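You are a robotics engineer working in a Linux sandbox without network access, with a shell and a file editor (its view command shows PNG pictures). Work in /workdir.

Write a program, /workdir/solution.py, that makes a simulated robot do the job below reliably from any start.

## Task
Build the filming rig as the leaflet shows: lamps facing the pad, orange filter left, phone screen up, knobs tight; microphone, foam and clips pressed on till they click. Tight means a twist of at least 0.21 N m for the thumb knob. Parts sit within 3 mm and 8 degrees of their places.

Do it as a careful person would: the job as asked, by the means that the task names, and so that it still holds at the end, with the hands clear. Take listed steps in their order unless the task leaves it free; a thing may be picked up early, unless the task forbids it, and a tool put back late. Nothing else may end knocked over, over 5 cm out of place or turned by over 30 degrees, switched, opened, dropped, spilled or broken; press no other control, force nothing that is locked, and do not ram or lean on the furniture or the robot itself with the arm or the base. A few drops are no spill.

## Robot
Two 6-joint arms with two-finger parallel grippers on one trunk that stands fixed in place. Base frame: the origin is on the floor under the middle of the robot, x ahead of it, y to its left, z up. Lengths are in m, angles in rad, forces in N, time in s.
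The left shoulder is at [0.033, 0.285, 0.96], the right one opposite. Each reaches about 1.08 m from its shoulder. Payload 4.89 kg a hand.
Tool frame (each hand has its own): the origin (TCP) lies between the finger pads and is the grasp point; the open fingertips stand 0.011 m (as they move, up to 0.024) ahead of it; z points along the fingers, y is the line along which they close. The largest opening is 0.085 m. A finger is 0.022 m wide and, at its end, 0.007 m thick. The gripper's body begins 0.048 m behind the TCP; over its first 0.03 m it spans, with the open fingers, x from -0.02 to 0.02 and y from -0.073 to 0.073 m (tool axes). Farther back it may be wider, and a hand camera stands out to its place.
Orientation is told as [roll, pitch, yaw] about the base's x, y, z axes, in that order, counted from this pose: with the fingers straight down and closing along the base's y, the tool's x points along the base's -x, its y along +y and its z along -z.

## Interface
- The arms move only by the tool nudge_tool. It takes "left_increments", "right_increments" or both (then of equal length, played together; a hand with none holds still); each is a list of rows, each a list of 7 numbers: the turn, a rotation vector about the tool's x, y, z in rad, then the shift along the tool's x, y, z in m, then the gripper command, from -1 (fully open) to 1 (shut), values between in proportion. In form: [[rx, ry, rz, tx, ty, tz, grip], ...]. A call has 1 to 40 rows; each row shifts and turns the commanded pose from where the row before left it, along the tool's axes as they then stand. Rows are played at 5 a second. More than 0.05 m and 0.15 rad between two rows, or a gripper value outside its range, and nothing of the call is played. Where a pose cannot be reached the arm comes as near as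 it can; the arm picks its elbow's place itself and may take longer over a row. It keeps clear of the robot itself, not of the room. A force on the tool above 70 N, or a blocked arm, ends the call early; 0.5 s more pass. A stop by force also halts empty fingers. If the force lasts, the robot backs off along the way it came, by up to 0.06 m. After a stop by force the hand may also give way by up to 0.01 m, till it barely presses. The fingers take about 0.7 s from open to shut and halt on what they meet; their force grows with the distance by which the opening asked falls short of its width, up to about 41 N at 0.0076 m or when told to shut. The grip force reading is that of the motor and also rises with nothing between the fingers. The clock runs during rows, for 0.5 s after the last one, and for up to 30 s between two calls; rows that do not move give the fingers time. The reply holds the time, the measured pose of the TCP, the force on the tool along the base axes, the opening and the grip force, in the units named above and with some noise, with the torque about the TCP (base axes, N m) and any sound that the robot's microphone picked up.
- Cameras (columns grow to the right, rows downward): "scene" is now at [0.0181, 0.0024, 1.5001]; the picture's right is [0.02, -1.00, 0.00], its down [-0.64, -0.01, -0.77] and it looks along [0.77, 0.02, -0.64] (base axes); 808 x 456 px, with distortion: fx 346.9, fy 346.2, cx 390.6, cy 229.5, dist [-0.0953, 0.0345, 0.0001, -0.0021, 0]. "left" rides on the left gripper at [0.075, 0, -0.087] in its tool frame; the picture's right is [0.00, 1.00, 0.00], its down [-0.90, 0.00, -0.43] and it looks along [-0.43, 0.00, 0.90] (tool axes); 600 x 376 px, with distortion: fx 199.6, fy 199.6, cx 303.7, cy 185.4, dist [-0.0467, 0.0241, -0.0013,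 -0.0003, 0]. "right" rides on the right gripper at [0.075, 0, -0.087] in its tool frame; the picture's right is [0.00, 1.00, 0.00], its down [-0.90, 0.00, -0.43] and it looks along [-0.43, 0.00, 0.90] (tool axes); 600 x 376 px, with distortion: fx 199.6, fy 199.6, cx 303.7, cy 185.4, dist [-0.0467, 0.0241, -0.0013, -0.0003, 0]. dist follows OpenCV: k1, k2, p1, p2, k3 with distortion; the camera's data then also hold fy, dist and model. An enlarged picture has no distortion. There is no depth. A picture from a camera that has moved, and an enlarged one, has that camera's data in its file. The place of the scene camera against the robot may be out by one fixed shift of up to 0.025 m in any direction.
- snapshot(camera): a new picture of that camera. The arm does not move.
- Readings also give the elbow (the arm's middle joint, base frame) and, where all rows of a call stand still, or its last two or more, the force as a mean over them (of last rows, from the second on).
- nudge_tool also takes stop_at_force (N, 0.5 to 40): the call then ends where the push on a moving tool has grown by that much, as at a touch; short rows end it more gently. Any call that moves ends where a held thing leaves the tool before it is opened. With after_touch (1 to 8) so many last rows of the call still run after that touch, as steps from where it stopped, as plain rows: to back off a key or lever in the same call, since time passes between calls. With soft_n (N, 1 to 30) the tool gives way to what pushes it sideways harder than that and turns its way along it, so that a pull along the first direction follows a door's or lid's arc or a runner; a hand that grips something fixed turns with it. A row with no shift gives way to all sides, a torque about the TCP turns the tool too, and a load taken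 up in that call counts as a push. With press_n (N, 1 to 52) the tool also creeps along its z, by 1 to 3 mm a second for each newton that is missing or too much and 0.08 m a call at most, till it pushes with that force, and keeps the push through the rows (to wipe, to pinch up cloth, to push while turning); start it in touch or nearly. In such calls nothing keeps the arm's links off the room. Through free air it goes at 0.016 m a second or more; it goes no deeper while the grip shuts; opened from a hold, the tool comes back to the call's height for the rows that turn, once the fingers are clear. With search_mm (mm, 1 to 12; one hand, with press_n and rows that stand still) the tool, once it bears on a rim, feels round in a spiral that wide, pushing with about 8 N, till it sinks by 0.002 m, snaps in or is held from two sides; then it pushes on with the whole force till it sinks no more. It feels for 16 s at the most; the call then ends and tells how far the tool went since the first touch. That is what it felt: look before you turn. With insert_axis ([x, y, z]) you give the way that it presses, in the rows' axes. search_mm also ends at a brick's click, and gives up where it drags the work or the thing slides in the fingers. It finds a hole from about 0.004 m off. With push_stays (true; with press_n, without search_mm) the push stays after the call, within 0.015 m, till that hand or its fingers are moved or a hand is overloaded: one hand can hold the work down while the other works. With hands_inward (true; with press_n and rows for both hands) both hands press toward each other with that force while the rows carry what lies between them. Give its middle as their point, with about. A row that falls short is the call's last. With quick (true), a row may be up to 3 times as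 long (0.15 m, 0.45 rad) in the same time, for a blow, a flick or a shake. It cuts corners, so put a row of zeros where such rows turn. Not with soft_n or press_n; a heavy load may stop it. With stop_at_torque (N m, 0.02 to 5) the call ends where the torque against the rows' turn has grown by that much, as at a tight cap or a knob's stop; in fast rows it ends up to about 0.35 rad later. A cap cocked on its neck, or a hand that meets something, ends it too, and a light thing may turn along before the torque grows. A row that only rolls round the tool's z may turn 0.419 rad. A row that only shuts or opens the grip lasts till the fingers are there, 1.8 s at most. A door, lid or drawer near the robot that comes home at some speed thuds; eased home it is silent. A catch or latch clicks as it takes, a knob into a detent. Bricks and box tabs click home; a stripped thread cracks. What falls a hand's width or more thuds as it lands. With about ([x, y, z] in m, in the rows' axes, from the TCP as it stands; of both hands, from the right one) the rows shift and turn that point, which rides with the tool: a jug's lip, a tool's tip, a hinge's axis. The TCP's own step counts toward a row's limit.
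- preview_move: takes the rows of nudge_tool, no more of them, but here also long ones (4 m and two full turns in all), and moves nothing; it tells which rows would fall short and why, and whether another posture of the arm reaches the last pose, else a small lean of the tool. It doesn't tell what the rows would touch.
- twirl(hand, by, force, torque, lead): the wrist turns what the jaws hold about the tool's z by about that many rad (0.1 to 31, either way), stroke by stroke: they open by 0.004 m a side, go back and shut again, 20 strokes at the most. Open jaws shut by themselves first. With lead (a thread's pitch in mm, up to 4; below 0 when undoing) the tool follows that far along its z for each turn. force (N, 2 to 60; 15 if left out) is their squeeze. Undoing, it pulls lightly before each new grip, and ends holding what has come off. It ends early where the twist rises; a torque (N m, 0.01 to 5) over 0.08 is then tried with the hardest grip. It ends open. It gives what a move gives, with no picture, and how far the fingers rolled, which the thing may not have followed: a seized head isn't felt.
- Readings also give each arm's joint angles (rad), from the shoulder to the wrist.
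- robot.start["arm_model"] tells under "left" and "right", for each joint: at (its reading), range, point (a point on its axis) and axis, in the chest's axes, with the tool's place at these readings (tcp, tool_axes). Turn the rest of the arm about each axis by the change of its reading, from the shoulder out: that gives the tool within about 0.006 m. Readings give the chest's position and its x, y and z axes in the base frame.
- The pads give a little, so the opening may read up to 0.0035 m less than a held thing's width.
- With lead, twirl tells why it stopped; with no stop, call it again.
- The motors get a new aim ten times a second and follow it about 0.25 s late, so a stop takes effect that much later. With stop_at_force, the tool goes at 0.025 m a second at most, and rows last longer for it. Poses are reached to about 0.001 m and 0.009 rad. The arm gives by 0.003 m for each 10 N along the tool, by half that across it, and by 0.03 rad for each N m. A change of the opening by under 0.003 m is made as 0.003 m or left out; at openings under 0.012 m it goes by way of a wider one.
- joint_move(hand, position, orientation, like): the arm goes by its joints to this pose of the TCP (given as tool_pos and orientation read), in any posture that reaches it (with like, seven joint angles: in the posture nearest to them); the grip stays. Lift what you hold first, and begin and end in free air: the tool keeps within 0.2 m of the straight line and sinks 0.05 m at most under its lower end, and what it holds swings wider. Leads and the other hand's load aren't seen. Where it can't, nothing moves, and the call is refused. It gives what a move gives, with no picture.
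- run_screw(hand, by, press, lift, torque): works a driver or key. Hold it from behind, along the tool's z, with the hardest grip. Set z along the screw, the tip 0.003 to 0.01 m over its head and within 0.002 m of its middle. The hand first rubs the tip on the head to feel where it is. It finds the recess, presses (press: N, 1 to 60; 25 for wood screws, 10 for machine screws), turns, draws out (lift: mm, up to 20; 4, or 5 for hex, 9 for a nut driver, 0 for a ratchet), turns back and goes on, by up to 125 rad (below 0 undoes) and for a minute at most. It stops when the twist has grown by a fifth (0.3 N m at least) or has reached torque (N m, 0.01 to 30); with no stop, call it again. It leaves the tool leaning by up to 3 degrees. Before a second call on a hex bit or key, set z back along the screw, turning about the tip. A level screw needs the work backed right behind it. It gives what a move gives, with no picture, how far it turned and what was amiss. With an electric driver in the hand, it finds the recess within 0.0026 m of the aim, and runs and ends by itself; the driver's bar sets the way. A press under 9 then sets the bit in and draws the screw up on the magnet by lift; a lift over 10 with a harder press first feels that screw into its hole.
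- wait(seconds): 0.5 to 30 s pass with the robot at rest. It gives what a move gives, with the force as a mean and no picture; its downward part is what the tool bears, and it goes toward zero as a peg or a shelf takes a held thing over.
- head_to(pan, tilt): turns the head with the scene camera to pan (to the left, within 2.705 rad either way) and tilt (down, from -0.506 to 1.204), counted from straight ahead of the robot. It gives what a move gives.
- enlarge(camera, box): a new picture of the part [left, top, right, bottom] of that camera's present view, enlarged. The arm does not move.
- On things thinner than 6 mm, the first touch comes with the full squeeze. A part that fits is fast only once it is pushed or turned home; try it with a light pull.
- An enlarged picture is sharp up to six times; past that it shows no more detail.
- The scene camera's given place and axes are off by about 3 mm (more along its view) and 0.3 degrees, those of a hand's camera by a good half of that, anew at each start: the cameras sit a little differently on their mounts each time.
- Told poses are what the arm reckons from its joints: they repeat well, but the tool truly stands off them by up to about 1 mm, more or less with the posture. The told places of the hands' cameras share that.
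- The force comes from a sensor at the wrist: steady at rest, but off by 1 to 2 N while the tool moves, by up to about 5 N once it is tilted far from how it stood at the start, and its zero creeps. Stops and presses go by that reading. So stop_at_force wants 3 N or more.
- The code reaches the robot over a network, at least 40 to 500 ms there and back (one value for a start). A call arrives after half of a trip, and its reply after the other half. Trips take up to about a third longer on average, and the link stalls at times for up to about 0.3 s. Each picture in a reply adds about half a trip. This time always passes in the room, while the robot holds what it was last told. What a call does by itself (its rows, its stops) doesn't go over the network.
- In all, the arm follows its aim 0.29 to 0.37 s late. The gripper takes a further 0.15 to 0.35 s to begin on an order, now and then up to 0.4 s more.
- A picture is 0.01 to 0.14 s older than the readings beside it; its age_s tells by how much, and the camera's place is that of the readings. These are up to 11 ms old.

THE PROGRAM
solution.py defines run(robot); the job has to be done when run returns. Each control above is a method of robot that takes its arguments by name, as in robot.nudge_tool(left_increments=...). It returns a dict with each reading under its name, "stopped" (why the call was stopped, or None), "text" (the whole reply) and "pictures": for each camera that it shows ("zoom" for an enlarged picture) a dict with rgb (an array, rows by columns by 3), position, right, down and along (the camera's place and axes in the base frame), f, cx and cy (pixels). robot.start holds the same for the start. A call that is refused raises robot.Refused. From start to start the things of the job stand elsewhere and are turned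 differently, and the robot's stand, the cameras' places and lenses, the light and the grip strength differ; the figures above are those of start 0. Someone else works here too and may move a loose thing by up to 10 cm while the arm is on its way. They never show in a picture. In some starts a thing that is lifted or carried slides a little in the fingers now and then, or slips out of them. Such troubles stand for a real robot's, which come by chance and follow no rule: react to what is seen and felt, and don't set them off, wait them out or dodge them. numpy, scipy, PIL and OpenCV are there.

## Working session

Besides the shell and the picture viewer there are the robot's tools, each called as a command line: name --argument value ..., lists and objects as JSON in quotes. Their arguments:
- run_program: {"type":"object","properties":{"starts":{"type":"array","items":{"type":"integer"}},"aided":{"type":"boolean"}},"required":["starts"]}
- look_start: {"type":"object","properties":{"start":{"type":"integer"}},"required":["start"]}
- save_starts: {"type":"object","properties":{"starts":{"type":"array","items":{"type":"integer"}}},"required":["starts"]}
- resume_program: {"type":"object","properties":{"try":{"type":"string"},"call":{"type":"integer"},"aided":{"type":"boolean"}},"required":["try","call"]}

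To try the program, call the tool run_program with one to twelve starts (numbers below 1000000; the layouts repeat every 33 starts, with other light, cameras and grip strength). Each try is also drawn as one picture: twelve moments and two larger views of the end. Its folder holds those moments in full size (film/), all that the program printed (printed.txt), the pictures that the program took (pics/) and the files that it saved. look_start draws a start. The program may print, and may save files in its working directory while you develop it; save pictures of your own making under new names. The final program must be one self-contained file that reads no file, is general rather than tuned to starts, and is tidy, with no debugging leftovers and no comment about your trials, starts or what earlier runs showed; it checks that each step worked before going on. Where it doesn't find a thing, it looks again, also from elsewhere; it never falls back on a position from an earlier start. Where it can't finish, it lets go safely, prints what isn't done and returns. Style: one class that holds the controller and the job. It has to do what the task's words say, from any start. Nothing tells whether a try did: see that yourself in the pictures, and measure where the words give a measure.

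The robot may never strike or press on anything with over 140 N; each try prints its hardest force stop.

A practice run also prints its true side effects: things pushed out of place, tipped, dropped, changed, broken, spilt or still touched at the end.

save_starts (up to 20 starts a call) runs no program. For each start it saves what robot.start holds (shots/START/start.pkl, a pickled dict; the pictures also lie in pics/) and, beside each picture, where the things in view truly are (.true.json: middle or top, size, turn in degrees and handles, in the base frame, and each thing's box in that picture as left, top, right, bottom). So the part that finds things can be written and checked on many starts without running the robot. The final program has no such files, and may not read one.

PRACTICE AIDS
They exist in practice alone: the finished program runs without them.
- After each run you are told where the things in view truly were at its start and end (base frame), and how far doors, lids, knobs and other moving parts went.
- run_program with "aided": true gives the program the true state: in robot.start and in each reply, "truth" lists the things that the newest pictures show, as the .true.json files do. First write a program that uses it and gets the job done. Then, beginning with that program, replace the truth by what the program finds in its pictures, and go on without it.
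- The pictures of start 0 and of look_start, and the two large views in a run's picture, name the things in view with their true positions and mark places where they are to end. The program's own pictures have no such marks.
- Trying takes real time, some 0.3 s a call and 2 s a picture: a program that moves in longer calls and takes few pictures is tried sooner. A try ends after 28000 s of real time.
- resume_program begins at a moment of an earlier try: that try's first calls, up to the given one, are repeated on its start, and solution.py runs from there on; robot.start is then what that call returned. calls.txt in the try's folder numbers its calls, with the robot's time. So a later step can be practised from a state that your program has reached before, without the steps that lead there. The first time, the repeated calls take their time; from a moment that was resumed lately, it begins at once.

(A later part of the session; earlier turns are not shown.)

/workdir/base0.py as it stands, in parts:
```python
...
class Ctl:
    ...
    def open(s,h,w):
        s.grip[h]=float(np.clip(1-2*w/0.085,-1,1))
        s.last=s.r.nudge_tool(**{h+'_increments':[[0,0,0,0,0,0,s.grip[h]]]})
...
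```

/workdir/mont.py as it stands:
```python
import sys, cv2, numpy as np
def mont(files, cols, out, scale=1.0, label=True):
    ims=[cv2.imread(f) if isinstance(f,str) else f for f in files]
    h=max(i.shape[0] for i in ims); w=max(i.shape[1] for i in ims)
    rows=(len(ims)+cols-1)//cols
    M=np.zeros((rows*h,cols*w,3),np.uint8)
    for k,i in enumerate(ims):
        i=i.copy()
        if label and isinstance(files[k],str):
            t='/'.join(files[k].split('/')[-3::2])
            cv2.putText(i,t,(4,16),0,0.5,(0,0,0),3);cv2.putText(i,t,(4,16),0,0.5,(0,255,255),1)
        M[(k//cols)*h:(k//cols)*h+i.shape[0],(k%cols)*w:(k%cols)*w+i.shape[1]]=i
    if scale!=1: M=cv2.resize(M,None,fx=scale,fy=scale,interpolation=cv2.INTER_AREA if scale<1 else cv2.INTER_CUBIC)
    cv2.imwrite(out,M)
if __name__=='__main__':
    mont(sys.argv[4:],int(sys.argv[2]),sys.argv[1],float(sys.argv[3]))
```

```bash
mkdir -p /workdir/src; cd /workdir; cat > src/a_geom.py <<'EOF'
"""Builds the overhead filming rig of the leaflet with two arms.

Parts are found by matching solid models to the pictures of the hand cameras. Grips and paths are
planned against those models, tumbled parts are stood up by regripping, every part is measured
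in the hand before it is fitted, and every step is checked by feel and by sight.
Shapes are given in mm, everything else is in m and rad. Poses are 4 x 4 matrices.
"""
from types import SimpleNamespace as Record

import cv2
import numpy as np
from scipy.spatial import ConvexHull
from scipy.spatial.transform import Rotation

MM = 0.001
X, Y, Z = np.eye(3)
DOWN = np.diag([-1.0, 1.0, -1.0])


# ---------------------------------------------------------------- poses

def rot(vector):
    return Rotation.from_rotvec(vector).as_matrix()


def rotvec(matrix):
    return Rotation.from_matrix(matrix).as_rotvec()


def pose(position=(0, 0, 0), turn=None):
    T = np.eye(4)
    T[:3, 3] = position
    if turn is not None:
        T[:3, :3] = turn
    return T


def inv(T):
    out = np.zeros(np.shape(T))
    out[..., :3, :3] = np.swapaxes(T[..., :3, :3], -1, -2)
    out[..., :3, 3] = -np.einsum("...ji,...j->...i", T[..., :3, :3], T[..., :3, 3])
    out[..., 3, 3] = 1
    return out


def place(T, points):
    """Points carried by one pose or by a stack of poses."""
    points = np.asarray(points, float)
    if points.ndim == 1:
        return T[..., :3, :3] @ points + T[..., :3, 3]
    return points @ np.swapaxes(T[..., :3, :3], -1, -2) + T[..., None, :3, 3]


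def shifted(T, offset):
    out = np.array(T)
    out[..., :3, 3] += offset
    return out


def unit(v):
    return v / np.maximum(np.linalg.norm(v, axis=-1, keepdims=True), 1e-12)


def angle(a, b):
    return np.arccos(np.clip(np.sum(unit(a) * unit(b), -1), -1, 1))


def turn_onto(a, b):
    """The smallest rotation that takes direction a to direction b."""
    axis = np.cross(a, b)
    if np.linalg.norm(axis) < 1e-9:
        axis = np.cross(a, X if abs(a[0]) < 0.9 else Y)
    return rot(unit(axis) * angle(a, b))


# ---------------------------------------------------------------- solid models

def box(xs, ys, zs, tone, radius=0.0):
    """A block whose upright edges may be rounded."""
    if radius:
        outline = [(cx + radius * np.cos(a), cy + radius * np.sin(a))
                   for k, (cx, cy) in enumerate([(xs[1] - radius, ys[1] - radius), (xs[0] + radius, ys[1] - radius),
                                                 (xs[0] + radius, ys[0] + radius), (xs[1] - radius, ys[0] + radius)])
                   for a in (k + np.array([0, 1 / 3, 2 / 3, 1])) * np.pi / 2]
    else:
        outline = [(x, y) for x in xs for y in ys]
    return np.array([(x, y, z) for x, y in outline for z in zs]) * MM, tone


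def lathe(profile, tone, at=(0, 0)):
    """A convex body of revolution from (radius, z) pairs."""
    turns = np.arange(24) * np.pi / 12
    return np.array([(at[0] + r * np.cos(a), at[1] + r * np.sin(a), z) for r, z in profile for a in turns]) * MM, tone


def panel(xs, ys, zs, normal, tone):
    """A rectangular opening or marking on a face; one of the three ranges is a single number."""
    spans = [np.broadcast_to(s, 2) for s in (xs, ys, zs)]
    a, b = [k for k in range(3) if not normal[k]]
    corners = np.tile([float(s[0]) for s in spans], (4, 1))
    corners[[1, 2], a], corners[[2, 3], b] = spans[a][1], spans[b][1]
    return corners * MM, normal, tone


def disc(radius, z, normal, tone, at=(0, 0)):
    """A round opening or marking on a level face."""
    return lathe([(radius, z)], tone, at)[0], normal, tone


def both(width):
    return -width, width


def span(a, b):
    return min(a, b), max(a, b)


def depths(shape, points):
    """How far each point lies outside of each solid of the shape (below zero: inside)."""
    return np.maximum.reduceat(points @ shape.planes[:, :3].T + shape.planes[:, 3], shape.first, axis=-1)


def hidden(shape, points, eye, shrink=0.25 * MM):
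    """Which points have the shape between them and the eye."""
    a = points @ shape.planes[:, :3].T + shape.planes[:, 3] + shrink
    b = (eye - points) @ shape.planes[:, :3].T
    t = -a / np.where(np.abs(b) < 1e-12, 1e-12, b)
    enter = np.maximum.reduceat(np.where(b < -1e-12, t, 0), shape.first, axis=1)
    leave = np.minimum.reduceat(np.where(b < -1e-12, 1, t), shape.first, axis=1)
    return (np.maximum(enter, 0) < np.minimum(leave, 1)).any(1)


def along_edge(a, b, pitch):
    count = max(1, round(np.linalg.norm(b - a) / pitch))
    return a + (b - a) * (np.arange(count)[:, None] + 0.5) / count


def make_shape(solids, marks=(), pitch=2.0, **traits):
    """Planes, edge samples and coloured surface samples of a union of convex solids."""
    pitch *= MM
    hulls = [ConvexHull(points) for points, _ in solids]
    planes = [np.unique(hull.equations.round(7) + 0.0, axis=0) for hull in hulls]
    shape = Record(planes=np.vstack(planes), first=np.cumsum([0] + [len(p) for p in planes[:-1]]),
                   solids=[points for points, _ in solids], **traits)
    shape.corners = np.vstack(shape.solids)
    shape.low, shape.high = shape.corners.min(0), shape.corners.max(0)
    shape.middle = (shape.low + shape.high) / 2
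    shape.radius = np.linalg.norm(shape.corners - shape.middle, axis=1).max()
    tones = np.array([tone for _, tone in solids])
    random = np.random.default_rng(0)
    edges, skin = [], []
    for k, hull in enumerate(hulls):
        normals = hull.equations[:, :3]
        for i, corners in enumerate(hull.points[hull.simplices]):
            area = np.linalg.norm(np.cross(corners[1] - corners[0], corners[2] - corners[0])) / 2
            count = int(area / (1.5 * pitch) ** 2 + random.random())
            skin += [(p, normals[i], tones[k]) for p in random.dirichlet([1, 1, 1], count) @ corners]
            for j, other in enumerate(hull.neighbors[i]):
                n1, n2 = normals[i], normals[other]
                if other < i or n1 @ n2 > 0.9999:
                    continue
                a, b = np.delete(corners, j, 0)
                if np.linalg.norm(b - a) < 0.45 * pitch * random.random():
                    continue
                points = along_edge(a, b, pitch)
                on1, on2 = unit(n1 * (n1 @ n2) - n2), unit(n2 * (n1 @ n2) - n1)
                over1, over2, beyond = (depths(shape, points + 0.1 * MM * v) < 0 for v in (n1 + on1, n2 + on2, n1 + n2))
                for p, c1, c2, c3 in zip(points, over1, over2, beyond):
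                    flush = c1.any() != c2.any() and not c3.any()
                    if c1.any() and c2.any() or flush and tones[(c1 | c2).argmax()] <= tones[k]:
                        continue
                    face1, face2 = (n2 if c1.any() else n1), (n1 if c2.any() else n2)
                    edges.append((p, unit(b - a), face1, face2, n1 @ n2 < 0.75, 0.5 if c3.any() else 1.0))
    skin = [s for s in skin if depths(shape, s[0] + 0.1 * MM * s[1]).min() > 0]
    for outline, normal, tone in marks:
        middle = outline.mean(0)
        for a, b in zip(outline, np.roll(outline, -1, 0)):
            edges += [(p, unit(b - a), normal, normal, True, 1.0) for p in along_edge(a, b, pitch)]
        outward = np.cross(np.roll(outline, -1, 0) - outline, normal)
        outward *= np.sign(np.sum(outward * (outline - middle), 1))[:, None]
        skin = [(p, n, tone if n @ normal > 0.9 and abs((p - middle) @ normal) < MM
                 and (np.sum((p - outline) * outward, 1) < 0).all() else old) for p, n, old in skin]
    shape.edge, shape.tangent, shape.face1, shape.face2, shape.sharp, shape.weight = map(np.array, zip(*edges))
    shape.skin, shape.skin_normal, shape.skin_tone = map(np.array, zip(*skin))
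    return shape
EOF
cat > src/b_shapes.py <<'EOF'


def part_shapes():
    """The parts, each with z up as it stands in the rig and its origin under its middle."""
    sides = (-1, 1)
    base = [box(both(135), both(85), (0, 8), "slate", 3), lathe([(11, 8), (11, 25)], "slate", (55, 65))]
    base += [box(span(29.5 * s, 33.5 * s), (-67, 51), (8, 14), "slate") for s in sides]
    base += [box(both(29.5), span(-8 + 55 * s, -8 + 59 * s), (8, 14), "slate") for s in sides]
    for s in sides:
        base += [box((110 * s - 16, 110 * s + 16), (14, 46), (8, 40), "slate", 3),
                 box((85 * s - 13.5, 85 * s + 13.5), (-39, -36), (8, 16), "steel")]
        for t in sides:
            base += [box(span(85 * s + 10.5 * t, 85 * s + 13.5 * t), (-61, -39), (8, 13), "steel"),
                     box(span(85 * s + 6.7 * t, 85 * s + 13.5 * t), (-59, -39), (13, 16), "steel")]
    base_marks = [panel((110 * s - 11, 110 * s + 11), (19, 41), 40, Z, "hole") for s in sides]
    base_marks.append(disc(7.8, 25, Z, "hole", (55, 65)))

    lamp = [box(both(13), both(20), (9, 49), "dark", 2), box(both(5), both(5), (3, 9), "dark"),
            box(both(10), both(10), (0, 3), "steel", 2), box((13, 20), both(20), (9, 13), "dark")]
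    lamp += [box((13, 20), span(18 * s, 20 * s), (13, 49), "dark") for s in sides]
    lamp += [box((17, 19), span(15.5 * s, 18 * s), (13, 45), "dark") for s in sides]
    lamp_marks = [panel((-9.3, 3.3), both(14.3), 49, Z, "hole"), panel(13, both(15), (16, 46), X, "white")]

    bridge = [box(span(54 * s, 64 * s), both(30), (0, 8), "red") for s in sides]
    for s in sides:
        bridge += [box(span(64 * s, 124.5 * s), both(12.5), (0, 8), "red", 3),
                   box(both(54), span(20 * s, 30 * s), (0, 8), "red"),
                   box(span(63 * s, 65 * s), both(30.5), (8, 13), "red")]
        for t in sides:
            bridge += [box(span(18 * s, 63 * s), span(28.5 * t, 30.5 * t), (8, 13), "red"),
                       box(span(31 * s, 49 * s), span(30 * t, 35 * t), (0, 2), "red")]

    def gel(tone):
        return make_shape([box(both(1.5), both(17.5), (0, 43), tone), box(both(1.5), both(17.5), (43, 52), "black")])

    return {
        "base": make_shape(base, base_marks, 3),
        "pad": make_shape([box(both(29), both(55), (0, 13), "white", 2)], pitch=3),
        "microphone": make_shape([lathe([(5, 0), (6, 1), (6, 14)], "steel"), lathe([(9, 14), (9, 72)], "black"),
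                                  lathe([(7, 72), (7, 86), (5.5, 88)], "steel")]),
        "foam": make_shape([lathe([(15, 0), (15, 24), (12, 30), (6, 34)], "red")], [disc(8, 0, -Z, "red")]),
        "lamp": make_shape(lamp, lamp_marks),
        "battery": make_shape([box(both(5.5), both(13.5), (0, 31), "white"), box(both(5.5), both(13.5), (31, 38), "green")]),
        "orange filter": gel("orange"),
        "blue filter": gel("blue"),
        "upright": make_shape([box(both(10), both(10), (0, 150), "steel"), lathe([(4, 150), (4, 171), (3, 172)], "steel")],
                              pitch=3),
        "bridge": make_shape(bridge, [disc(4.8, z, n, "hole", (110 * s, 0)) for s in sides for z, n in ((8, Z), (0, -Z))], 3),
        "knob": make_shape([lathe([(8, 0), (8, 5)], "dark"), lathe([(16, 5), (16, 19)], "dark")], [disc(4, 19, Z, "hole")]),
        "phone": make_shape([box(both(62.5), both(28), (0, 9), "steel", 2)], [panel(both(60), both(26), 9, Z, "black")], 3),
        "clip": make_shape([box(both(8), both(35.5), (15, 18), "yellow")]
                           + [box(both(8), span(32.5 * s, 35.5 * s), (0, 15), "yellow") for s in sides]),
    }
EOF
cat > src/c_vision.py <<'EOF'


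# ---------------------------------------------------------------- pictures

def project(view, points):
    """Pixels and depths of points in an undistorted view."""
    local = (points - view.pose[:3, 3]) @ view.pose[:3, :3]
    depth = np.maximum(local[..., 2], 1e-3)
    return local[..., :2] / depth[..., None] * view.f + view.centre, depth


def in_frame(view, pixels, border=2):
    height, width = view.rgb.shape[:2]
    return ((pixels > border) & (pixels < [width - 1 - border, height - 1 - border])).all(-1)


def unblocked(view, points, others):
    """Which points none of the other things, given as (shape, pose), hide."""
    eye, free = view.pose[:3, 3], np.ones(len(points), bool)
    if not len(points):
        return free
    middle = points.mean(0)
    spread, sight = np.linalg.norm(points - middle, axis=1).max(), eye - middle
    for shape, T in list(others) + view.blockers:
        offset = place(T, shape.middle) - middle
        if np.linalg.norm(offset - sight * np.clip(offset @ sight / (sight @ sight), 0, 1)) < shape.radius + spread:
            back = inv(T)
            free &= ~hidden(shape, place(back, points), place(back, eye), -0.2 * MM)
    return free


def visible_edges(shape, T, view, others=(), most=None):
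    """Indices of the edge samples that the view shows."""
    eye = place(inv(T), view.pose[:3, 3])
    sight = unit(eye - shape.edge)
    front1, front2 = np.sum(sight * shape.face1, 1), np.sum(sight * shape.face2, 1)
    shown = np.where(shape.sharp, np.maximum(front1, front2) > 0.02, front1 * front2 < 0)
    index = np.flatnonzero(shown & (np.abs(np.sum(sight * shape.tangent, 1)) < 0.97))
    index = index[in_frame(view, project(view, place(T, shape.edge[index]))[0], 4)]
    if most and len(index) > most:
        index = index[np.linspace(0, len(index) - 1, most).astype(int)]
    index = index[~hidden(shape, shape.edge[index], eye)]
    return index[unblocked(view, place(T, shape.edge[index]), others)]


def find_edges(view, points, tangents, reach):
    """Looks across each model edge, that far, for the picture's edge.

    Gives the planes through the eye that hold the edges found (as normals) and their contrast.
    """
    pixels, depth = project(view, points)
    along = unit(project(view, points + 0.1 * MM * tangents)[0] - pixels)
    across = along[:, ::-1] * [-1, 1]
    limit = max(2.5, reach * view.f / np.median(depth))
    step = max(0.7, limit / 14)
    steps = np.arange(-int(limit / step) - 2, int(limit / step) + 3) * step
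    image = view.sharp if step < 1.3 else view.soft
    profile = 0
    for slide in np.linspace(-2, 2, 3 if step < 1.3 else 5) * max(1.0, 0.5 * MM * view.f / np.median(depth)):
        grid = ((pixels + slide * along)[:, None] + steps[:, None] * across[:, None]).astype(np.float32)
        profile = profile + cv2.remap(image, grid, None, cv2.INTER_LINEAR, borderMode=cv2.BORDER_REPLICATE)
    contrast = np.linalg.norm(profile[:, 2:] - profile[:, :-2], axis=2) / (3 if step < 1.3 else 5)
    before, here, after = contrast[:, :-2], contrast[:, 1:-1], contrast[:, 2:]
    merit = np.sqrt(np.minimum(here, 0.6)) * np.exp(-0.7 * (steps[2:-2] / limit) ** 2) * ((here >= before) & (here > after))
    rows, best = np.arange(len(points)), merit.argmax(1)
    before, here, after = before[rows, best], here[rows, best], after[rows, best]
    offset = steps[2:-2][best] + step * 0.5 * (after - before) / np.maximum(2 * here - before - after, 1e-6) * (merit.max(1) > 0)
    found = pixels + offset[:, None] * across
    rays = np.c_[(found - view.centre) / view.f, np.ones(len(points))]
    normals = unit(np.cross(rays, np.c_[along, np.zeros(len(points))])) @ view.pose[:3, :3].T
    return normals, np.where(merit.max(1) > 0, here, 0)


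def match_edges(shape, T, view, reach, others=()):
    index = visible_edges(shape, T, view, others, 500)
    if len(index) < 3:
        return index[:0], np.zeros((0, 3)), np.zeros(0)
    normals, contrast = find_edges(view, place(T, shape.edge[index]), shape.tangent[index] @ T[:3, :3].T, reach)
    return index, normals, np.clip((contrast - 0.03) / 0.12, 0, 1) * shape.weight[index]


def refine(shape, T, views, sigma, others=(), reaches=(3, 2, 1.2, 0.7), axes=np.eye(3), prior=None):
    """Fits the pose to the edges in the views; sigma is its freedom (three shifts, three turns, in axes).

    Gives the pose and the share of the model's edges that the pictures confirm.
    """
    prior = T if prior is None else prior
    stiffness = np.kron(np.eye(2), axes.T) / np.asarray(sigma, float)[:, None]
    support = 0.0
    for reach in np.array(reaches) * MM:
        matches = [match_edges(shape, T, view, reach, others) for view in views]
        index, normals, weights = (np.concatenate(m) for m in zip(*matches))
        if len(index) < 8:
            return T, 0.0
        eyes = np.concatenate([np.tile(v.pose[:3, 3], (len(m[0]), 1)) for v, m in zip(views, matches)])
        grain = np.linalg.norm(eyes - place(T, shape.middle), axis=1) / np.concatenate(
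            [np.full(len(m[0]), v.f) for v, m in zip(views, matches)])
        noise = np.hypot(0.15 * MM, 0.5 * grain)
        for _ in range(4):
            points, middle = place(T, shape.edge[index]), place(T, shape.middle)
            miss = np.sum((points - eyes) * normals, 1)
            trust = weights / (1 + (miss / np.maximum(0.3 * reach, noise)) ** 2) ** 2 / (4 * noise) ** 2
            J = np.c_[normals, np.cross(points - middle, normals)]
            drift = np.r_[middle - place(prior, shape.middle), rotvec(T[:3, :3] @ prior[:3, :3].T)]
            move = -np.linalg.solve(J.T @ (J * trust[:, None]) + stiffness.T @ stiffness,
                                    J.T @ (trust * miss) + stiffness.T @ stiffness @ drift)
            T = pose(middle + move[:3], rot(move[3:])) @ shifted(T, -middle)
        support = np.sum(weights * (np.abs(miss) < 3 * noise)) / shape.weight[index].sum()
    return T, support


def make_view(picture, camera, blockers=()):
    """An undistorted picture with its camera's pose, prepared for matching."""
    level = np.log(picture["rgb"].astype(np.float32) + 20)
    return Record(rgb=picture["rgb"], pose=camera, f=picture["f"], centre=np.array([picture["cx"], picture["cy"]]) - 0.5,
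                  sharp=cv2.GaussianBlur(level, (0, 0), 0.7), soft=cv2.GaussianBlur(level, (0, 0), 1.5),
                  blockers=list(blockers))


def told_pose(picture):
    axes = np.array([picture["right"], picture["down"], picture["along"]], float).T
    return pose(picture["position"], Rotation.from_matrix(axes).as_matrix())
EOF
cat > measure.py <<'EOF'
# bundle fit: part poses + hand-eye + per-view wobble + face offsets
import pickle,sys
exec(''.join(open(f'/workdir/src/{n}.py').read() for n in ['a_geom','b_shapes','c_vision']))
from mont import mont
np.set_printoptions(precision=2,suppress=True,linewidth=170)
SH=part_shapes()
C=pickle.load(open('/workdir/tmp/close.pkl','rb'))
def P(x,y,z,yaw,k,R=np.eye(3)):
    R=rot(Z*np.radians(yaw))@R; return pose(np.array([x,y,z])-R@SH[k].middle,R)
def overlay(view,things):
    im=view.rgb[...,::-1].copy()
    for sh,T in things:
        i=visible_edges(sh,T,view)
        for u,v in project(view,place(T,sh.edge[i]))[0]: cv2.circle(im,(int(u*8),int(v*8)),7,(0,255,0),-1,cv2.LINE_AA,3)
    return im
def face_keys(sh,kind):
    keys=[];duals=[]
    for p,t,n1,n2 in zip(sh.edge,sh.tangent,sh.face1,sh.face2):
        if n1@n2>0.999:
            n2=np.cross(t,n1); n2=n2*np.sign(n2@p+1e-9)
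        A=np.linalg.pinv(np.array([n1,n2])); row=[]
        for n,a in zip((n1,n2),A.T):
            k=np.argmax(abs(n)); c=p[:2]
            if kind=='base' and np.hypot(*(p[:2]-[.055,.065]))<0.012: c=p[:2]-[.055,.065]; rnd=True
            elif kind=='bridge' and np.hypot(abs(p[0])-.11,p[1])<0.006: c=p[:2]-[.11*np.sign(p[0]),0]; rnd=True
            else: rnd=kind in('microphone','foam','knob') or kind=='upright' and np.hypot(*c)<0.005
            if abs(n[k])>0.999 and not(rnd and k<2):
                sym=k<2 and not(kind=='base' and k==1 or kind=='lamp' and k==0)
                row.append(('xyz'[k]+'%.1f'%(abs(p[k])*1000 if sym else p[k]*1000),a*np.sign(n[k])*(np.sign(p[k]) if sym else 1)))
            elif rnd:
                row.append((('r%.0f'%(np.hypot(*c)*1000) if abs(n[2])<0.01 else 'cone%.2f'%n[2]),a*np.sign(n[:2]@c)))
            else: row.append((None,a))
        keys.append(row)
    return keys
def bundle(items,cal=None,free=True,show=None):
    # items: (kind,T,pics,calkey)
    cals=sorted({i[3] for i in items}); cal=cal or {}
    E={c:cal.get(c,np.eye(4)) for c in cals}
    Ts=[i[1] for i in items]; V=[[make_view(p,told_pose(p)) for p in i[2]] for i in items]
    W=[[np.zeros(3) for p in i[2]] for i in items]
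    FK={i[0]:face_keys(SH[i[0]],i[0]) for i in items}
    names=sorted({(k,n) for k in FK for row in FK[k] for n,a in row if n}); ni={n:j for j,n in enumerate(names)}
    off=np.zeros(len(names)); nv=sum(map(len,V))
    o1=6*len(items); o2=o1+6*len(cals); o3=o2+3*nv; N=o3+len(names)
    import copy
    for it,reach in enumerate([5,4,3,3,2,2,1.5,1.5,1,1,0.8,0.8,.6,.6]):
        H=np.zeros((N,N));g=np.zeros(N);vi=0;cnt=np.zeros(len(names)); cur=[]
        for a,(kind,_,pics,ck) in enumerate(items):
            sh=copy.copy(SH[kind]); D=np.zeros((len(sh.edge),3,len(names)))
            for e,row in enumerate(FK[kind]):
                for n,d in row:
                    if n: D[e,:,ni[kind,n]]+=d
            edge=sh.edge+D@off; cur.append(edge)
            for b,(v,p) in enumerate(zip(V[a],pics)):
                v.pose=shifted(told_pose(p)@E[ck],W[a][b]); T=Ts[a]
                i=visible_edges(sh,T,v)
                if len(i)>5:
                    pts=place(T,edge[i]); n,con=find_edges(v,pts,sh.tangent[i]@T[:3,:3].T,reach*MM)
                    eye=v.pose[:3,3]; miss=((pts-eye)*n).sum(1)
                    w=np.clip((con-.03)/.12,0,1)*sh.weight[i]/(1+(miss/(0.35*reach*MM))**2)**2/(0.5*MM)**2
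                    J=np.zeros((len(i),N)); J[:,6*a:6*a+6]=np.c_[n,np.cross(pts-T[:3,3],n)]
                    c=o1+6*cals.index(ck); R=v.pose[:3,:3]
                    J[:,c:c+6]=-np.c_[n@R,np.cross(pts-eye,n)@R]; J[:,o2+3*vi:o2+3*vi+3]=-n
                    J[:,o3:]=np.einsum('ij,ijk->ik',n@T[:3,:3],D[i]); cnt+=(J[:,o3:]**2*w[:,None]).sum(0)*(0.5*MM)**2
                    H+=J.T@(J*w[:,None]); g+=J.T@(w*miss)
                vi+=1
        pr=np.r_[np.tile([.01,.01,.01,.1,.1,.1],len(items)),np.tile([.002]*3+[.004]*3,len(cals)),np.full(3*nv,0.0003),np.full(len(names),0.001 if it>1 and free else 1e-6)]
        x0=np.r_[np.zeros(o1),np.concatenate([np.r_[E[c][:3,3],rotvec(E[c][:3,:3])] for c in cals]),np.concatenate([w for ws in W for w in ws]),off]
        d=-np.linalg.solve(H+np.diag(pr**-2.),g+x0*pr**-2.)
        for a in range(len(items)): Ts[a]=pose(Ts[a][:3,3]+d[6*a:6*a+3],rot(d[6*a+3:6*a+6])@Ts[a][:3,:3])
        for j,c in enumerate(cals): e=d[o1+6*j:o1+6*j+6]; E[c]=E[c]@pose(e[:3],rot(e[3:]))
        vi=0
        for ws in W:
            for w in ws: w+=d[o2+3*vi:o2+3*vi+3]; vi+=1
        off+=d[o3:]
    for c in cals: print('cal',c,E[c][:3,3]*1000,np.degrees(rotvec(E[c][:3,:3])))
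    print('wobble',np.std([w for ws in W for w in ws],0)*1000)
    for a,i in enumerate(items): print(i[0],place(Ts[a],SH[i[0]].middle)*1000,'z0 %.1f'%(Ts[a][2,3]*1000),np.degrees(rotvec(Ts[a][:3,:3])))
    for k in FK: print(k,' '.join('%s:%+.2f(%d)'%(n,off[ni[kk,n]]*1000,cnt[ni[kk,n]]) for kk,n in names if kk==k and cnt[ni[kk,n]]>2))
    return Ts,V,E
if __name__=='__main__':
    d=C[2];e=C[7]
    items=[('base',P(.763,.069,.76,-89,'base'),d['shoeR']+d['sockR']+d['ring']+d['base'],'2r'),('base',P(.763,.069,.76,-89,'base'),d['shoeL'],'2l'),
     ('lamp',P(.679,-.188,.7725,-7,'lamp'),d['lamp'],'2r'),('blue filter',P(.745,-.23,.774,-90,'blue filter'),d['filter'],'2r'),
     ('foam',P(.797,-.437,.755,-131,'foam',rot(Y*np.pi/2)),d['foam'],'2r'),('microphone',P(.89,-.335,.792,0,'microphone'),d['mic'],'2r'),
     ('phone',P(.73,-.335,.7605,0,'phone'),d['phone'],'2r'),('upright',P(.9,-.145,.834,0,'upright'),d['stud']+d['uprt'],'2r'),
     ('battery',P(.619,.402,.759,-123,'battery'),d['bat'],'2l'),('bridge',P(.79,.477,.7645,-1,'bridge'),d['bridge']+d['bridgeA']+d['bridgeB'],'2l'),
     ('knob',P(.829,.287,.7575,0,'knob'),d['knob'],'2l'),('pad',P(.877,.378,.7545,-89,'pad'),d['pad']+d['bridge'],'2l'),
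     ('clip',P(.788,.224,.757,-133,'clip'),e['clip'],'7l')]
    def best(k,c,vs,Rs):
        vs=[make_view(p,told_pose(p)) for p in vs]
        r=[refine(SH[k],P(*c,y,k,R),vs[:5],[.005]*3+[.1]*3,reaches=(6,5,4,3,2,1)) for R in Rs for y in range(0,360,15)]
        return max(r,key=lambda x:x[1])[0]
    import os
    if not os.path.exists('tmp/init.pkl'):
        pickle.dump([best('foam',(.797,-.437,.755),d['foam'],[rot(Y*np.pi/2)]),best('lamp',(.587,-.224,.756),e['lampA'],[rot(Y*np.pi/2)]),best('lamp',(.61,.166,.76),e['lampB'],[rot(X*np.pi/2),rot(-X*np.pi/2)])],open('tmp/init.pkl','wb'))
    I=pickle.load(open('tmp/init.pkl','rb'))
    items[4]=('foam',I[0],d['foam'],'2r'); items+=[('lamp',I[1],e['lampA'],'7r'),('lamp',I[2],e['lampB'],'7l')]
    Ts,V,E=bundle(items)
    pickle.dump((items,Ts,V,E),open('tmp/bundle.pkl','wb'))
EOF
time python3 measure.py
```

```text
cal 2l [ 1.81  0.04 -3.04] [ 0.13 -0.19 -0.01]
cal 2r [-0.84 -1.23  1.77] [ 0.11  0.09 -0.04]
cal 7l [-1.45 -1.   -1.31] [-0.1   0.04  0.12]
cal 7r [0.19 1.06 0.68] [-0.08 -0.05 -0.04]
wobble [0.14 0.2  0.1 ]
base [761.79  69.51 760.24] z0 740.2 [  0.05   0.12 -89.22]
base [761.4   69.09 759.42] z0 739.4 [  0.34  -0.2  -89.23]
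lamp [ 678.47 -188.42  772.24] z0 747.7 [ 0.1  -0.14 -7.42]
blue filter [ 743.95 -230.54  771.56] z0 745.6 [ -0.1   -0.14 -90.04]
foam [ 795.89 -436.73  754.8 ] z0 754.8 [ 34.04  84.72 -29.19]
microphone [ 888.8  -335.35  792.36] z0 748.4 [0.13 0.06 2.6 ]
phone [ 729.04 -335.08  760.08] z0 755.6 [ 0.09 -0.01 -0.05]
upright [ 899.1  -145.31  834.27] z0 748.3 [ 0.04 -0.03  0.17]
battery [618.08 401.39 758.22] z0 739.2 [  -0.08   -0.05 -122.72]
bridge [789.44 476.39 763.81] z0 757.3 [-0.    0.14 -1.01]
knob [827.81 286.87 757.32] z0 747.8 [-0.25 -0.05  1.84]
pad [875.71 377.77 753.4 ] z0 746.9 [ -0.16  -0.06 -89.02]
clip [787.61 224.33 756.83] z0 747.8 [  -0.02    0.01 -133.37]
lamp [ 587.25 -223.51  756.11] z0 759.7 [-109.47   31.39  109.02]
lamp [609.3 167.2 760.3] z0 760.3 [-46.89 -96.17  96.21]
base r11:+0.01(226) r8:-1.48(143) x121.0:-0.81(66) x126.0:-0.20(77) x135.0:-0.23(262) x29.5:+0.31(335) x33.5:+0.45(363) x71.5:+0.12(165) x74.5:+0.21(16) x78.3:+0.16(180) x91.7:+0.25(152) x94.0:-0.11(89) x95.5:+0.06(19) x98.5:+0.27(177) x99.0:+0.61(33) y-36.0:+0.02(238) y-39.0:-0.11(101) y-59.0:+0.52(79) y-61.0:-0.43(74) y-63.0:-1.10(81) y-67.0:+1.39(65) y-85.0:+0.75(389) y14.0:+0.80(73) y19.0:+1.43(68) y41.0:-0.09(56) y46.0:+0.56(102) y47.0:-0.19(76) y51.0:-0.51(70) y85.0:+0.68(634) z0.0:+1.63(2) z13.0:+0.35(27) z14.0:-1.61(85) z16.0:-0.89(111) z25.0:+0.08(38) z40.0:-0.37(128) z8.0:+0.74(281)
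lamp x-10.0:+2.93(34) x-13.0:+0.01(251) x-9.3:+0.15(96) x10.0:+1.40(2) x13.0:-0.06(464) x17.0:+0.30(107) x19.0:+0.33(116) x20.0:-0.76(531) x3.3:-0.34(110) x5.0:+0.39(3) y10.0:-0.11(23) y14.3:-0.31(53) y15.0:+0.21(22) y15.5:-0.33(59) y18.0:+0.20(84) y20.0:-0.19(539) y5.0:+0.82(13) z0.0:+0.17(134) z13.0:-1.01(16) z16.0:-1.29(4) z3.0:+0.23(135) z45.0:+0.97(6) z46.0:+0.43(14) z49.0:+0.09(713) z9.0:+0.30(366)
blue filter x1.5:+0.08(343) y17.5:-0.08(164) z0.0:-3.76(14) z43.0:+1.71(29) z52.0:+2.01(25)
foam cone0.44:+0.00(49) cone0.83:+0.41(48) r15:+0.00(239) r8:+1.08(12) z0.0:+0.40(204) z34.0:-0.74(6)
microphone cone-0.70:-1.01(2) cone0.60:-0.15(229) r6:-0.26(7) r7:+0.10(128) r9:-0.17(411) z14.0:+1.73(5) z72.0:-2.11(16) z88.0:-0.27(105)
phone x60.0:+0.18(147) x62.5:-1.11(105) y26.0:-0.36(275) y28.0:-0.04(383) z0.0:+1.72(19) z9.0:-1.72(128)
upright cone0.70:-0.31(97) r4:-0.02(90) x10.0:-0.16(164) y10.0:-0.15(248) z150.0:-0.43(15) z172.0:-0.40(61)
battery x5.5:-0.10(379) y13.5:-0.20(221) z0.0:+0.11(11) z31.0:+0.12(21) z38.0:-0.25(36)
bridge r5:-0.23(200) x124.5:-0.13(68) x18.0:+0.18(91) x31.0:+0.11(65) x49.0:-0.02(54) x54.0:+2.00(500) x63.0:+0.27(482) x64.0:+0.28(44) x65.0:+0.94(355) y12.5:+0.53(527) y20.0:+0.98(1006) y28.5:+0.15(616) y30.0:+1.54(312) y30.5:+0.97(598) y35.0:+0.88(186) z0.0:+0.08(159) z13.0:-0.78(364) z2.0:+1.31(42) z8.0:-0.67(531)
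knob r16:-0.17(347) r4:+0.20(162) z19.0:-1.23(38) z5.0:+1.23(7)
pad x29.0:+0.01(416) y55.0:+0.03(184) z0.0:+1.31(24) z13.0:-1.31(84)
clip x8.0:+0.02(675) y32.5:-0.22(36) y35.5:-0.00(146) z0.0:+0.51(10) z15.0:-0.78(30) z18.0:+0.25(86)
real	0m33.714s
user	0m48.026s
sys	0m4.521s
```

```bash
cd /workdir
python3 - <<'EOF'
import re
s=open('/workdir/src/b_shapes.py').read()
s=s.replace('box(both(135), both(85), (0, 8), "slate", 3), lathe([(11, 8), (11, 25)], "slate", (55, 65))','box(both(135), both(85), (0, 8), "slate", 3), lathe([(11, 8), (11, 25)], "slate", (55, 64))')
open('/workdir/src/b_shapes.py','w').write(s.replace('(55, 64)','(55, 65)'))
from measure import *
items,Ts,V,E=pickle.load(open('tmp/bundle.pkl','rb'))
def ortho(v,T,c,u,w,size,res):
    # rectified view of the plane through c spanned by u,w (mm); ticks each mm
    n=(np.array(size)*res).astype(int); a,b=np.meshgrid((np.arange(n[0])-n[0]/2)/res,(n[1]/2-np.arange(n[1]))/res)
    pts=(np.array(c)+a[...,None]*u+b[...,None]*w)*MM
    px=project(v,place(T,pts.reshape(-1,3)))[0].reshape(n[1],n[0],2).astype(np.float32)
    im=cv2.remap(v.rgb[...,::-1],px,None,cv2.INTER_CUBIC); im=(255*(im/255.)**0.7).astype(np.uint8)
    for k in range(-int(size[0]/2),int(size[0]/2)+1):
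        val=int(round(np.dot(c,u)))+k; x=int(n[0]/2+k*res); cv2.line(im,(x,0),(x,10 if val%5==0 else 4),(0,255,0))
        if val%5==0: cv2.putText(im,str(val),(x-8,22),0,.35,(0,255,255))
    for k in range(-int(size[1]/2),int(size[1]/2)+1):
        val=int(round(np.dot(c,w)))+k; y=int(n[1]/2-k*res); cv2.line(im,(0,y),(10 if val%5==0 else 4,y),(0,255,0))
        if val%5==0: cv2.putText(im,str(val),(12,y+4),0,.35,(0,255,255))
    return im
S=(60,40)
ims=[ortho(V[0][8],Ts[0],(98,-48,12),Y,Z,(36,24),15),ortho(V[0][5],Ts[0],(85,-61,12),X,Z,(36,24),15),ortho(V[0][9+2],Ts[0],(110,31,40),X,Y,(54,36),10),
 ortho(V[2][1],Ts[2],(4,10,49),X,Y,(36,24),15),ortho(V[2][8],Ts[2],(4,20,28),Z,X,(54,36),10),ortho(V[14][0],Ts[14],(4,-10,8),X,Z,(36,24),15),
 ortho(V[9][19],Ts[9],(-45,25,12),X,Y,(54,36),10),ortho(V[9][26],Ts[9],(-45,31,5),X,Z,(54,36),10),ortho(V[6][8],Ts[6],(45,28,4),X,Z,(54,36),10)]
mont(ims,3,'tmp/a.png')
EOF
```

```text
(no output)
```

View /workdir/tmp/a.png

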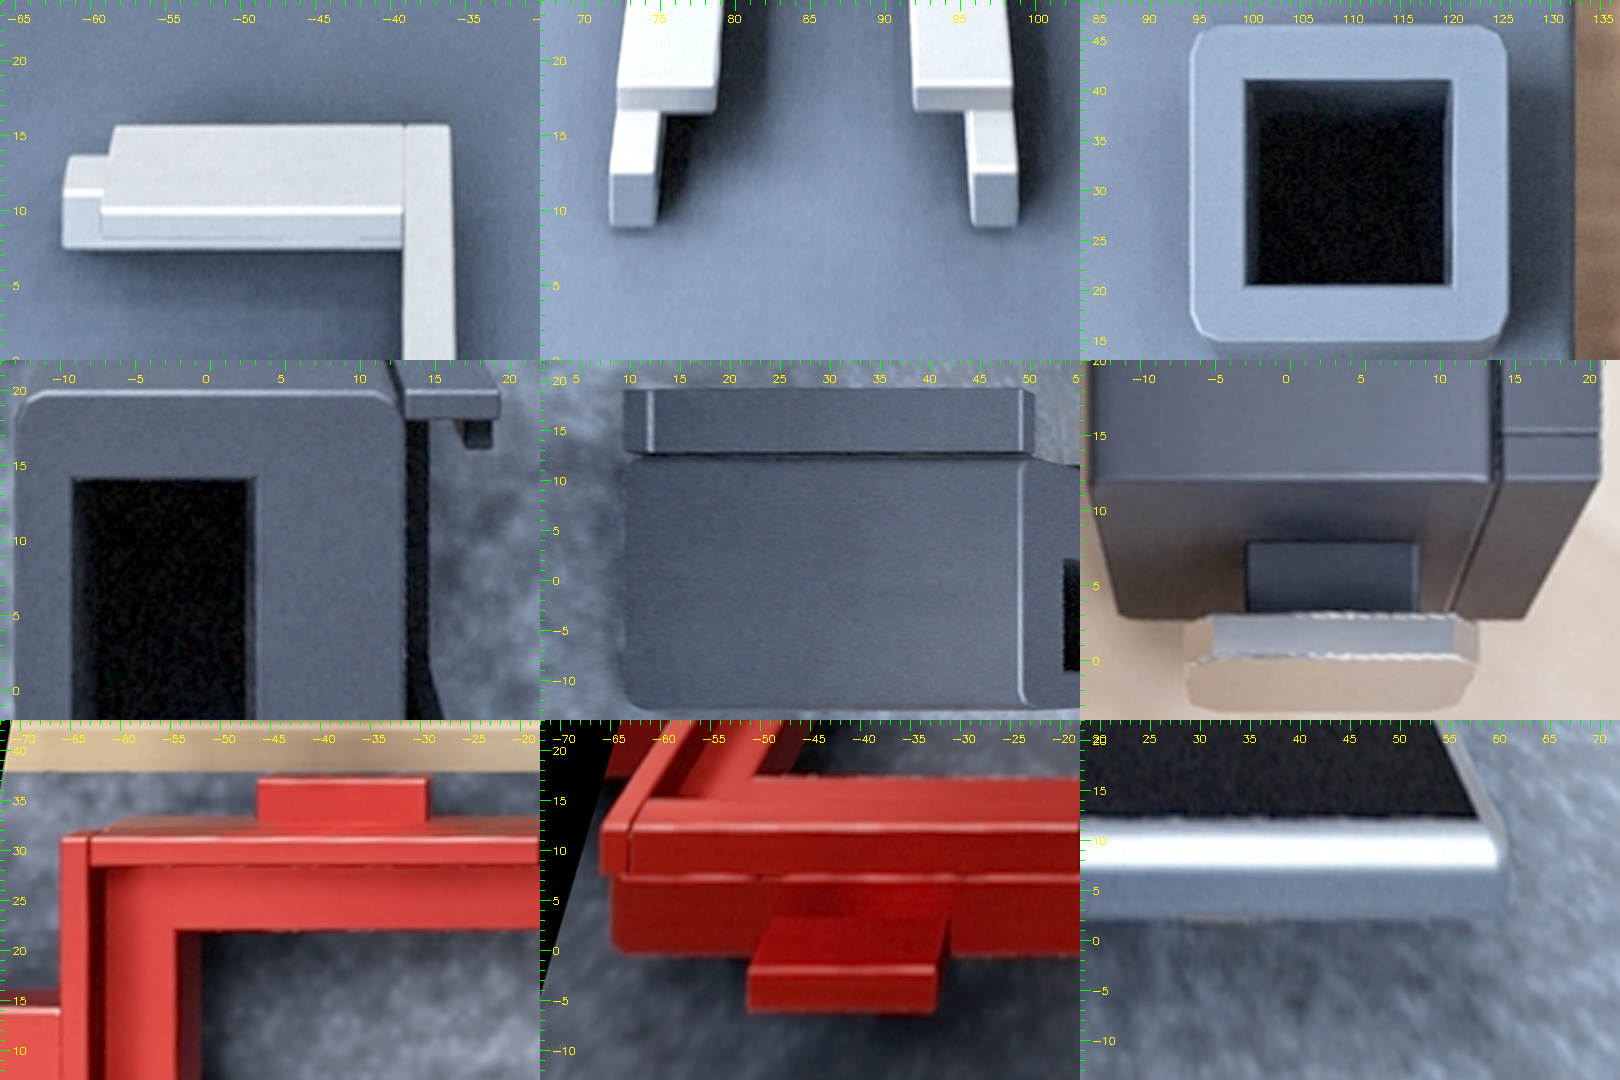

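```bash
cd /workdir; python3 - <<'EOF'
s=open('src/a_geom.py').read()
s=s.replace('''def box(xs, ys, zs, tone, radius=0.0):
    """A block whose upright edges may be rounded."""
    if radius:''','''def box(xs, ys, zs, tone, radius=0.0, pillow=False):
    """A block whose upright edges may be rounded; a pillow is rounded on all edges."""
    if pillow:
        layers = [(radius * (1 - np.cos(a)), radius * (1 - np.sin(a))) for a in np.radians([0, 30, 60, 90])]
        return np.vstack([box((xs[0] + i, xs[1] - i), (ys[0] + i, ys[1] - i), (zs[0] + j, zs[1] - j), tone,
                              radius - 0.9 * i)[0] for i, j in layers]), tone
    if radius:''')
open('src/a_geom.py','w').write(s)
EOF
cat > src/b_shapes.py <<'EOF'


# Places on the base, whose x runs to the rig's right and y to its back.
PAD_AT, RING_AT, SHOE_AT, SOCKET_AT = (0, -10), (55, 64.3), (85, -50), (110, 30)


def part_shapes():
    """The parts, each with z up as it stands in the rig and its origin under its middle."""
    sides = (-1, 1)
    base = [box(both(134.8), both(84.9), (0, 8), "slate", 2), lathe([(11, 8), (11, 25)], "slate", RING_AT)]
    base_marks = [disc(6.5, 24, Z, "hole", RING_AT)]
    for s in sides:
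        shoe, socket = SHOE_AT[0] * s, SOCKET_AT[0] * s
        base += [box(span(29.8 * s, 33.8 * s), (-69.5, 49.5), (8, 13), "slate"),
                 box(both(29.8), span(PAD_AT[1] + 55.8 * s, PAD_AT[1] + 59.5 * s), (8, 13), "slate"),
                 box((socket - 15.85, socket + 15.85), (14.15, 45.85), (8, 39.7), "slate", 3),
                 box((shoe - 13.55, shoe + 13.55), (-39.8, -36.7), (8, 15.1), "steel")]
        base_marks.append(panel((socket - 10.3, socket + 10.3), (19.7, 40.3), 39, Z, "hole"))
        for t in sides:
            base += [box(span(shoe + 10.5 * t, shoe + 13.55 * t), (-62.2, -39.8), (8, 12.5), "steel"),
                     box(span(shoe + 6.75 * t, shoe + 13.55 * t), (-59.2, -39.8), (12.5, 15.1), "steel")]

    lamp = [box((-16, 10), both(19.85), (9.2, 49), "dark", 2), box(both(6), both(6), (3.1, 9.2), "dark"),
            box(both(10), both(10), (0, 3.1), "steel", 2), box((10, 16.2), both(19.85), (9.2, 12), "dark")]
    lamp += [box((10, 16.2), span(18.1 * s, 19.85 * s), (12, 49), "dark") for s in sides]
    lamp += [box((14.2, 16.2), span(15.3 * s, 18.1 * s), (12, 46), "dark") for s in sides]
    lamp_marks = [panel((-12.1, 0.05), both(14), 49, Z, "hole"), panel(10, both(15.2), (14.7, 46.3), X, "white")]

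    bridge = [box(span(56 * s, 65 * s), both(31.4), (0, 7.5), "red") for s in sides]
    for s in sides:
        bridge += [box(span(65 * s, 124.4 * s), both(13), (0, 7.5), "red", 3),
                   box(both(56), span(21 * s, 31.4 * s), (0, 7.5), "red"),
                   box(span(63.2 * s, 65.9 * s), both(31.4), (7.5, 12.3), "red")]
        for t in sides:
            bridge += [box(span(18.1 * s, 63.2 * s), span(28.7 * t, 31.4 * t), (7.5, 12.3), "red"),
                       box(span(31 * s, 49 * s), span(31.4 * t, 35.9 * t), (0, 3.3), "red")]
    bridge_marks = [disc(4.6, z, n, "hole", (SOCKET_AT[0] * s, 0)) for s in sides for z, n in ((7.5, Z), (0, -Z))]

    def gel(tone):
        return make_shape([box(both(1.55), both(17.45), (0, 42.6), tone), box(both(1.55), both(17.45), (42.6, 52), "black")])

    return {
        "base": make_shape(base, base_marks, 3),
        "pad": make_shape([box(both(29), both(55), (0, 13), "white", 2.5, True)], pitch=3),
        "microphone": make_shape([lathe([(5, 0), (6, 1), (6, 15)], "steel"), lathe([(8.9, 15), (8.9, 70)], "black"),
                                  lathe([(7.1, 70), (7.1, 85.8), (5.4, 87.8)], "steel")]),
        "foam": make_shape([lathe([(15, 0), (15, 24), (12, 30), (6, 34)], "red")], [disc(9, 0, -Z, "red")]),
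        "lamp": make_shape(lamp, lamp_marks),
        "battery": make_shape([box(both(5.4), both(13.35), (0, 31.2), "white"),
                               box(both(5.4), both(13.35), (31.2, 37.8), "green")]),
        "orange filter": gel("orange"),
        "blue filter": gel("blue"),
        "upright": make_shape([box(both(9.85), both(9.85), (0, 149.7), "steel"),
                               lathe([(4, 149.7), (4, 170.6), (3, 171.6)], "steel")], pitch=3),
        "bridge": make_shape(bridge, bridge_marks, 3),
        "knob": make_shape([lathe([(8, 0), (8, 6.5)], "dark"), lathe([(15.9, 6.5), (15.9, 18.5)], "dark")],
                           [disc(4.2, 18.5, Z, "hole")]),
        "phone": make_shape([box(both(62.5), both(28), (0, 9), "steel", 2.5, True)],
                            [panel(both(60.2), both(25.7), 9, Z, "black")], 3),
        "clip": make_shape([box(both(8), both(35.5), (14.2, 18), "yellow")]
                           + [box(both(8), span(32.3 * s, 35.5 * s), (0, 14.2), "yellow") for s in sides]),
    }
EOF
cat > src/d_arm.py <<'EOF'


# ---------------------------------------------------------------- arms and hands

SIDE = {"left": -1.0, "right": 1.0}
SHOULDER = np.array([0.06, -0.42, 0.96])
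UPPER_ARM, FOREARM, OFFSET, WRIST, HAND = 0.425, 0.392, 0.134, 0.1, 0.242
FULL_OPEN = 0.085


def joints_of(hand, T):
    """Elbow-up joint angles for tool poses, and the wrist's distance from the shoulder."""
    mirror = np.array([1, SIDE[hand], 1])
    x, z = T[..., :3, 0] * mirror, T[..., :3, 2] * mirror
    wrist = T[..., :3, 3] * mirror - SHOULDER - HAND * z
    q1 = np.arctan2(wrist[..., 1], wrist[..., 0]) - np.arcsin(np.minimum(OFFSET / np.hypot(wrist[..., 0], wrist[..., 1]), 1))
    out = np.stack([np.cos(q1), np.sin(q1), 0 * q1], -1)
    inward = np.cross(Z, out)
    link = unit(np.cross(z, inward))
    end = wrist - WRIST * link
    ahead, up = np.sum(end * out, -1), end[..., 2]
    stretch = np.hypot(ahead, up)
    q3 = np.arccos(np.clip((stretch ** 2 - UPPER_ARM ** 2 - FOREARM ** 2) / (2 * UPPER_ARM * FOREARM), -1, 1))
    q2 = np.arctan2(ahead, up) - np.arctan2(FOREARM * np.sin(q3), UPPER_ARM + FOREARM * np.cos(q3))
    q4 = q2 + q3 + np.pi / 2 - np.arctan2(np.sum(link * out, -1), link[..., 2])
    q6 = np.arctan2(np.sum(np.cross(x, link) * z, -1), -np.sum(link * x, -1))
    return np.stack([q1, q2, q3, q4, angle(z, -inward), q6], -1), stretch


def arm_at(hand, q):
    """Tool poses for joint angles, and the centres of balls that cover the arm's links."""
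    q1, q2, q3, q4, q5, q6 = (q[..., k, None] for k in range(6))
    out = np.concatenate([np.cos(q1), np.sin(q1), 0 * q1], -1)
    inward = np.cross(Z, out)

    def slope(a):
        return np.sin(a) * out + np.cos(a) * Z

    elbow = SHOULDER + UPPER_ARM * slope(q2)
    end = elbow + FOREARM * slope(q2 + q3)
    link = slope(q2 + q3 - q4 + np.pi / 2)
    knuckle = end + OFFSET * inward
    wrist = knuckle + WRIST * link
    z = np.sin(q5) * slope(q2 + q3 - q4 + np.pi) - np.cos(q5) * inward
    x = -np.cos(q6) * link - np.sin(q6) * np.cross(z, link)
    mirror = np.array([1, SIDE[hand], 1])
    T = np.zeros(q.shape[:-1] + (4, 4))
    T[..., :3, :] = np.stack([x * mirror, np.cross(z * mirror, x * mirror), z * mirror, (wrist + HAND * z) * mirror], -1)
    T[..., 3, 3] = 1
    balls = [end + (elbow - end) * k for k in (0, 0.15, 0.3, 0.5)] + [end - 0.02 * inward, end + 0.065 * inward]
    balls += [knuckle - 0.02 * link, knuckle + 0.04 * link, wrist - 0.02 * z, wrist + 0.04 * z]
    return T, np.stack(balls, -2) * mirror


LINK_RADIUS = 0.056


def reach_room(hand, T):
    """How far tool poses are from the limits of the arm, in m or its like (below zero: beyond)."""
    q, stretch = joints_of(hand, T)
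    return np.min([0.812 - stretch, stretch - 0.3, 0.15 * (3.0 - np.abs(q[..., 5])),
                   0.15 * (1.2 - np.abs(q[..., 4] - np.pi / 2))], 0)


def tip_reach(opening):
    """How far the fingertips stand ahead of the tool's origin."""
    return np.sqrt(0.0575 ** 2 - (opening / 2 - 0.0055) ** 2) - 0.033


def hand_balls(opening):
    """Balls (x, y, z, radius) that cover the hand; the first FINGER_BALLS are its fingertips."""
    half, tip = opening / 2 / MM, tip_reach(opening) / MM
    finger = [(x, half + y, tip - z, 0) for x, z in ((-9, 0), (0, 0), (9, 0), (-11, 2), (11, 2)) for y in (0, 7.3)]
    finger += [(x, half + 3.7, tip - z, 3.7) for x in (-7.3, 0, 7.3) for z in (4, 11, 18, 26, 33)]
    finger += [(x, half + 8, tip - z, 3.5) for x in (-4, 4) for z in (13, 21, 29)]
    driver = np.array([68.5 - 0.0017 * opening ** 2 / MM ** 2, -69 - 0.3 * opening / MM])
    links = [(x, *(np.array([half + 7.5, tip - 45]) * (1 - k) + np.array([13, -89]) * k), 8)
             for x in (-11, 0, 11) for k in (0, 0.3, 0.6)]
    links += [(x, *(np.array([half + 24, tip - 51]) * (1 - k) + (driver - [7, 0]) * k), 9)
              for x in (-6, 6) for k in (0, 0.25, 0.5, 0.75, 1)]
    links += [(0, half + 16, tip - 44, 9), (0, 45, -92, 14)]
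    fingers = [(x, s * y, z, r) for group in (finger, links) for s in (-1, 1) for x, y, z, r in group]
    body = [(0, y, z, r) for y, z, r in ((-10, -72, 20), (10, -72, 20), (-18, -92, 26), (18, -92, 26))]
    body += [(0, 0, z, 42) for z in (-125, -150, -175)] + [(-38, y, z, 18) for y in (-8, 8) for z in (-100, -120)]
    body += [(84, 0, -106, 25), (60, 0, -118, 12)]
    return np.array(fingers + body) * MM


FINGER_BALLS = 62
EOF
cat > load.py <<'EOF'
import glob as _g
SRC=''.join(open(f).read() for f in sorted(_g.glob('/workdir/src/*.py')))
import linecache; linecache.cache['rig']=(len(SRC),None,SRC.splitlines(True),'rig')
exec(compile(SRC,'rig','exec'))
np.set_printoptions(precision=2,suppress=True,linewidth=170)
EOF
python3 - <<'EOF'
from load import *
import pickle
from mont import mont
for h in SIDE:
    T=pose([.8,.1,.9],rot([.3,-.2,1])@DOWN); q,L=joints_of(h,T); print(q,abs(arm_at(h,q)[0]-T).max())
G=pickle.load(open('tmp/grip.pkl','rb')); E=pickle.load(open('tmp/bundle.pkl','rb'))[3]
ims=[]
for p in [G[0],G[1],G[3],G[5]]:
    v=make_view(p,told_pose(p)@E['2l']); im=cv2.resize(p['rgb'][...,::-1],None,fx=1.6,fy=1.6); b=hand_balls(p['w'])
    px,d=project(v,place(p['T'],b[:,:3]))
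    for (u,w),dd,r in zip(px*1.6,d,b[:,3]): cv2.circle(im,(int(u),int(w)),max(1,int(1.6*r*v.f/dd)),(0,255,0),1)
    ims.append(im[:,150:750])
mont(ims,2,'tmp/a.png')
EOF
```

```text
[0.34 0.93 0.84 1.68 1.24 1.37] 1.1102230246251565e-16
[ 0.38  1.01  0.75  1.92  1.88 -0.6 ] 3.3306690738754696e-16
```

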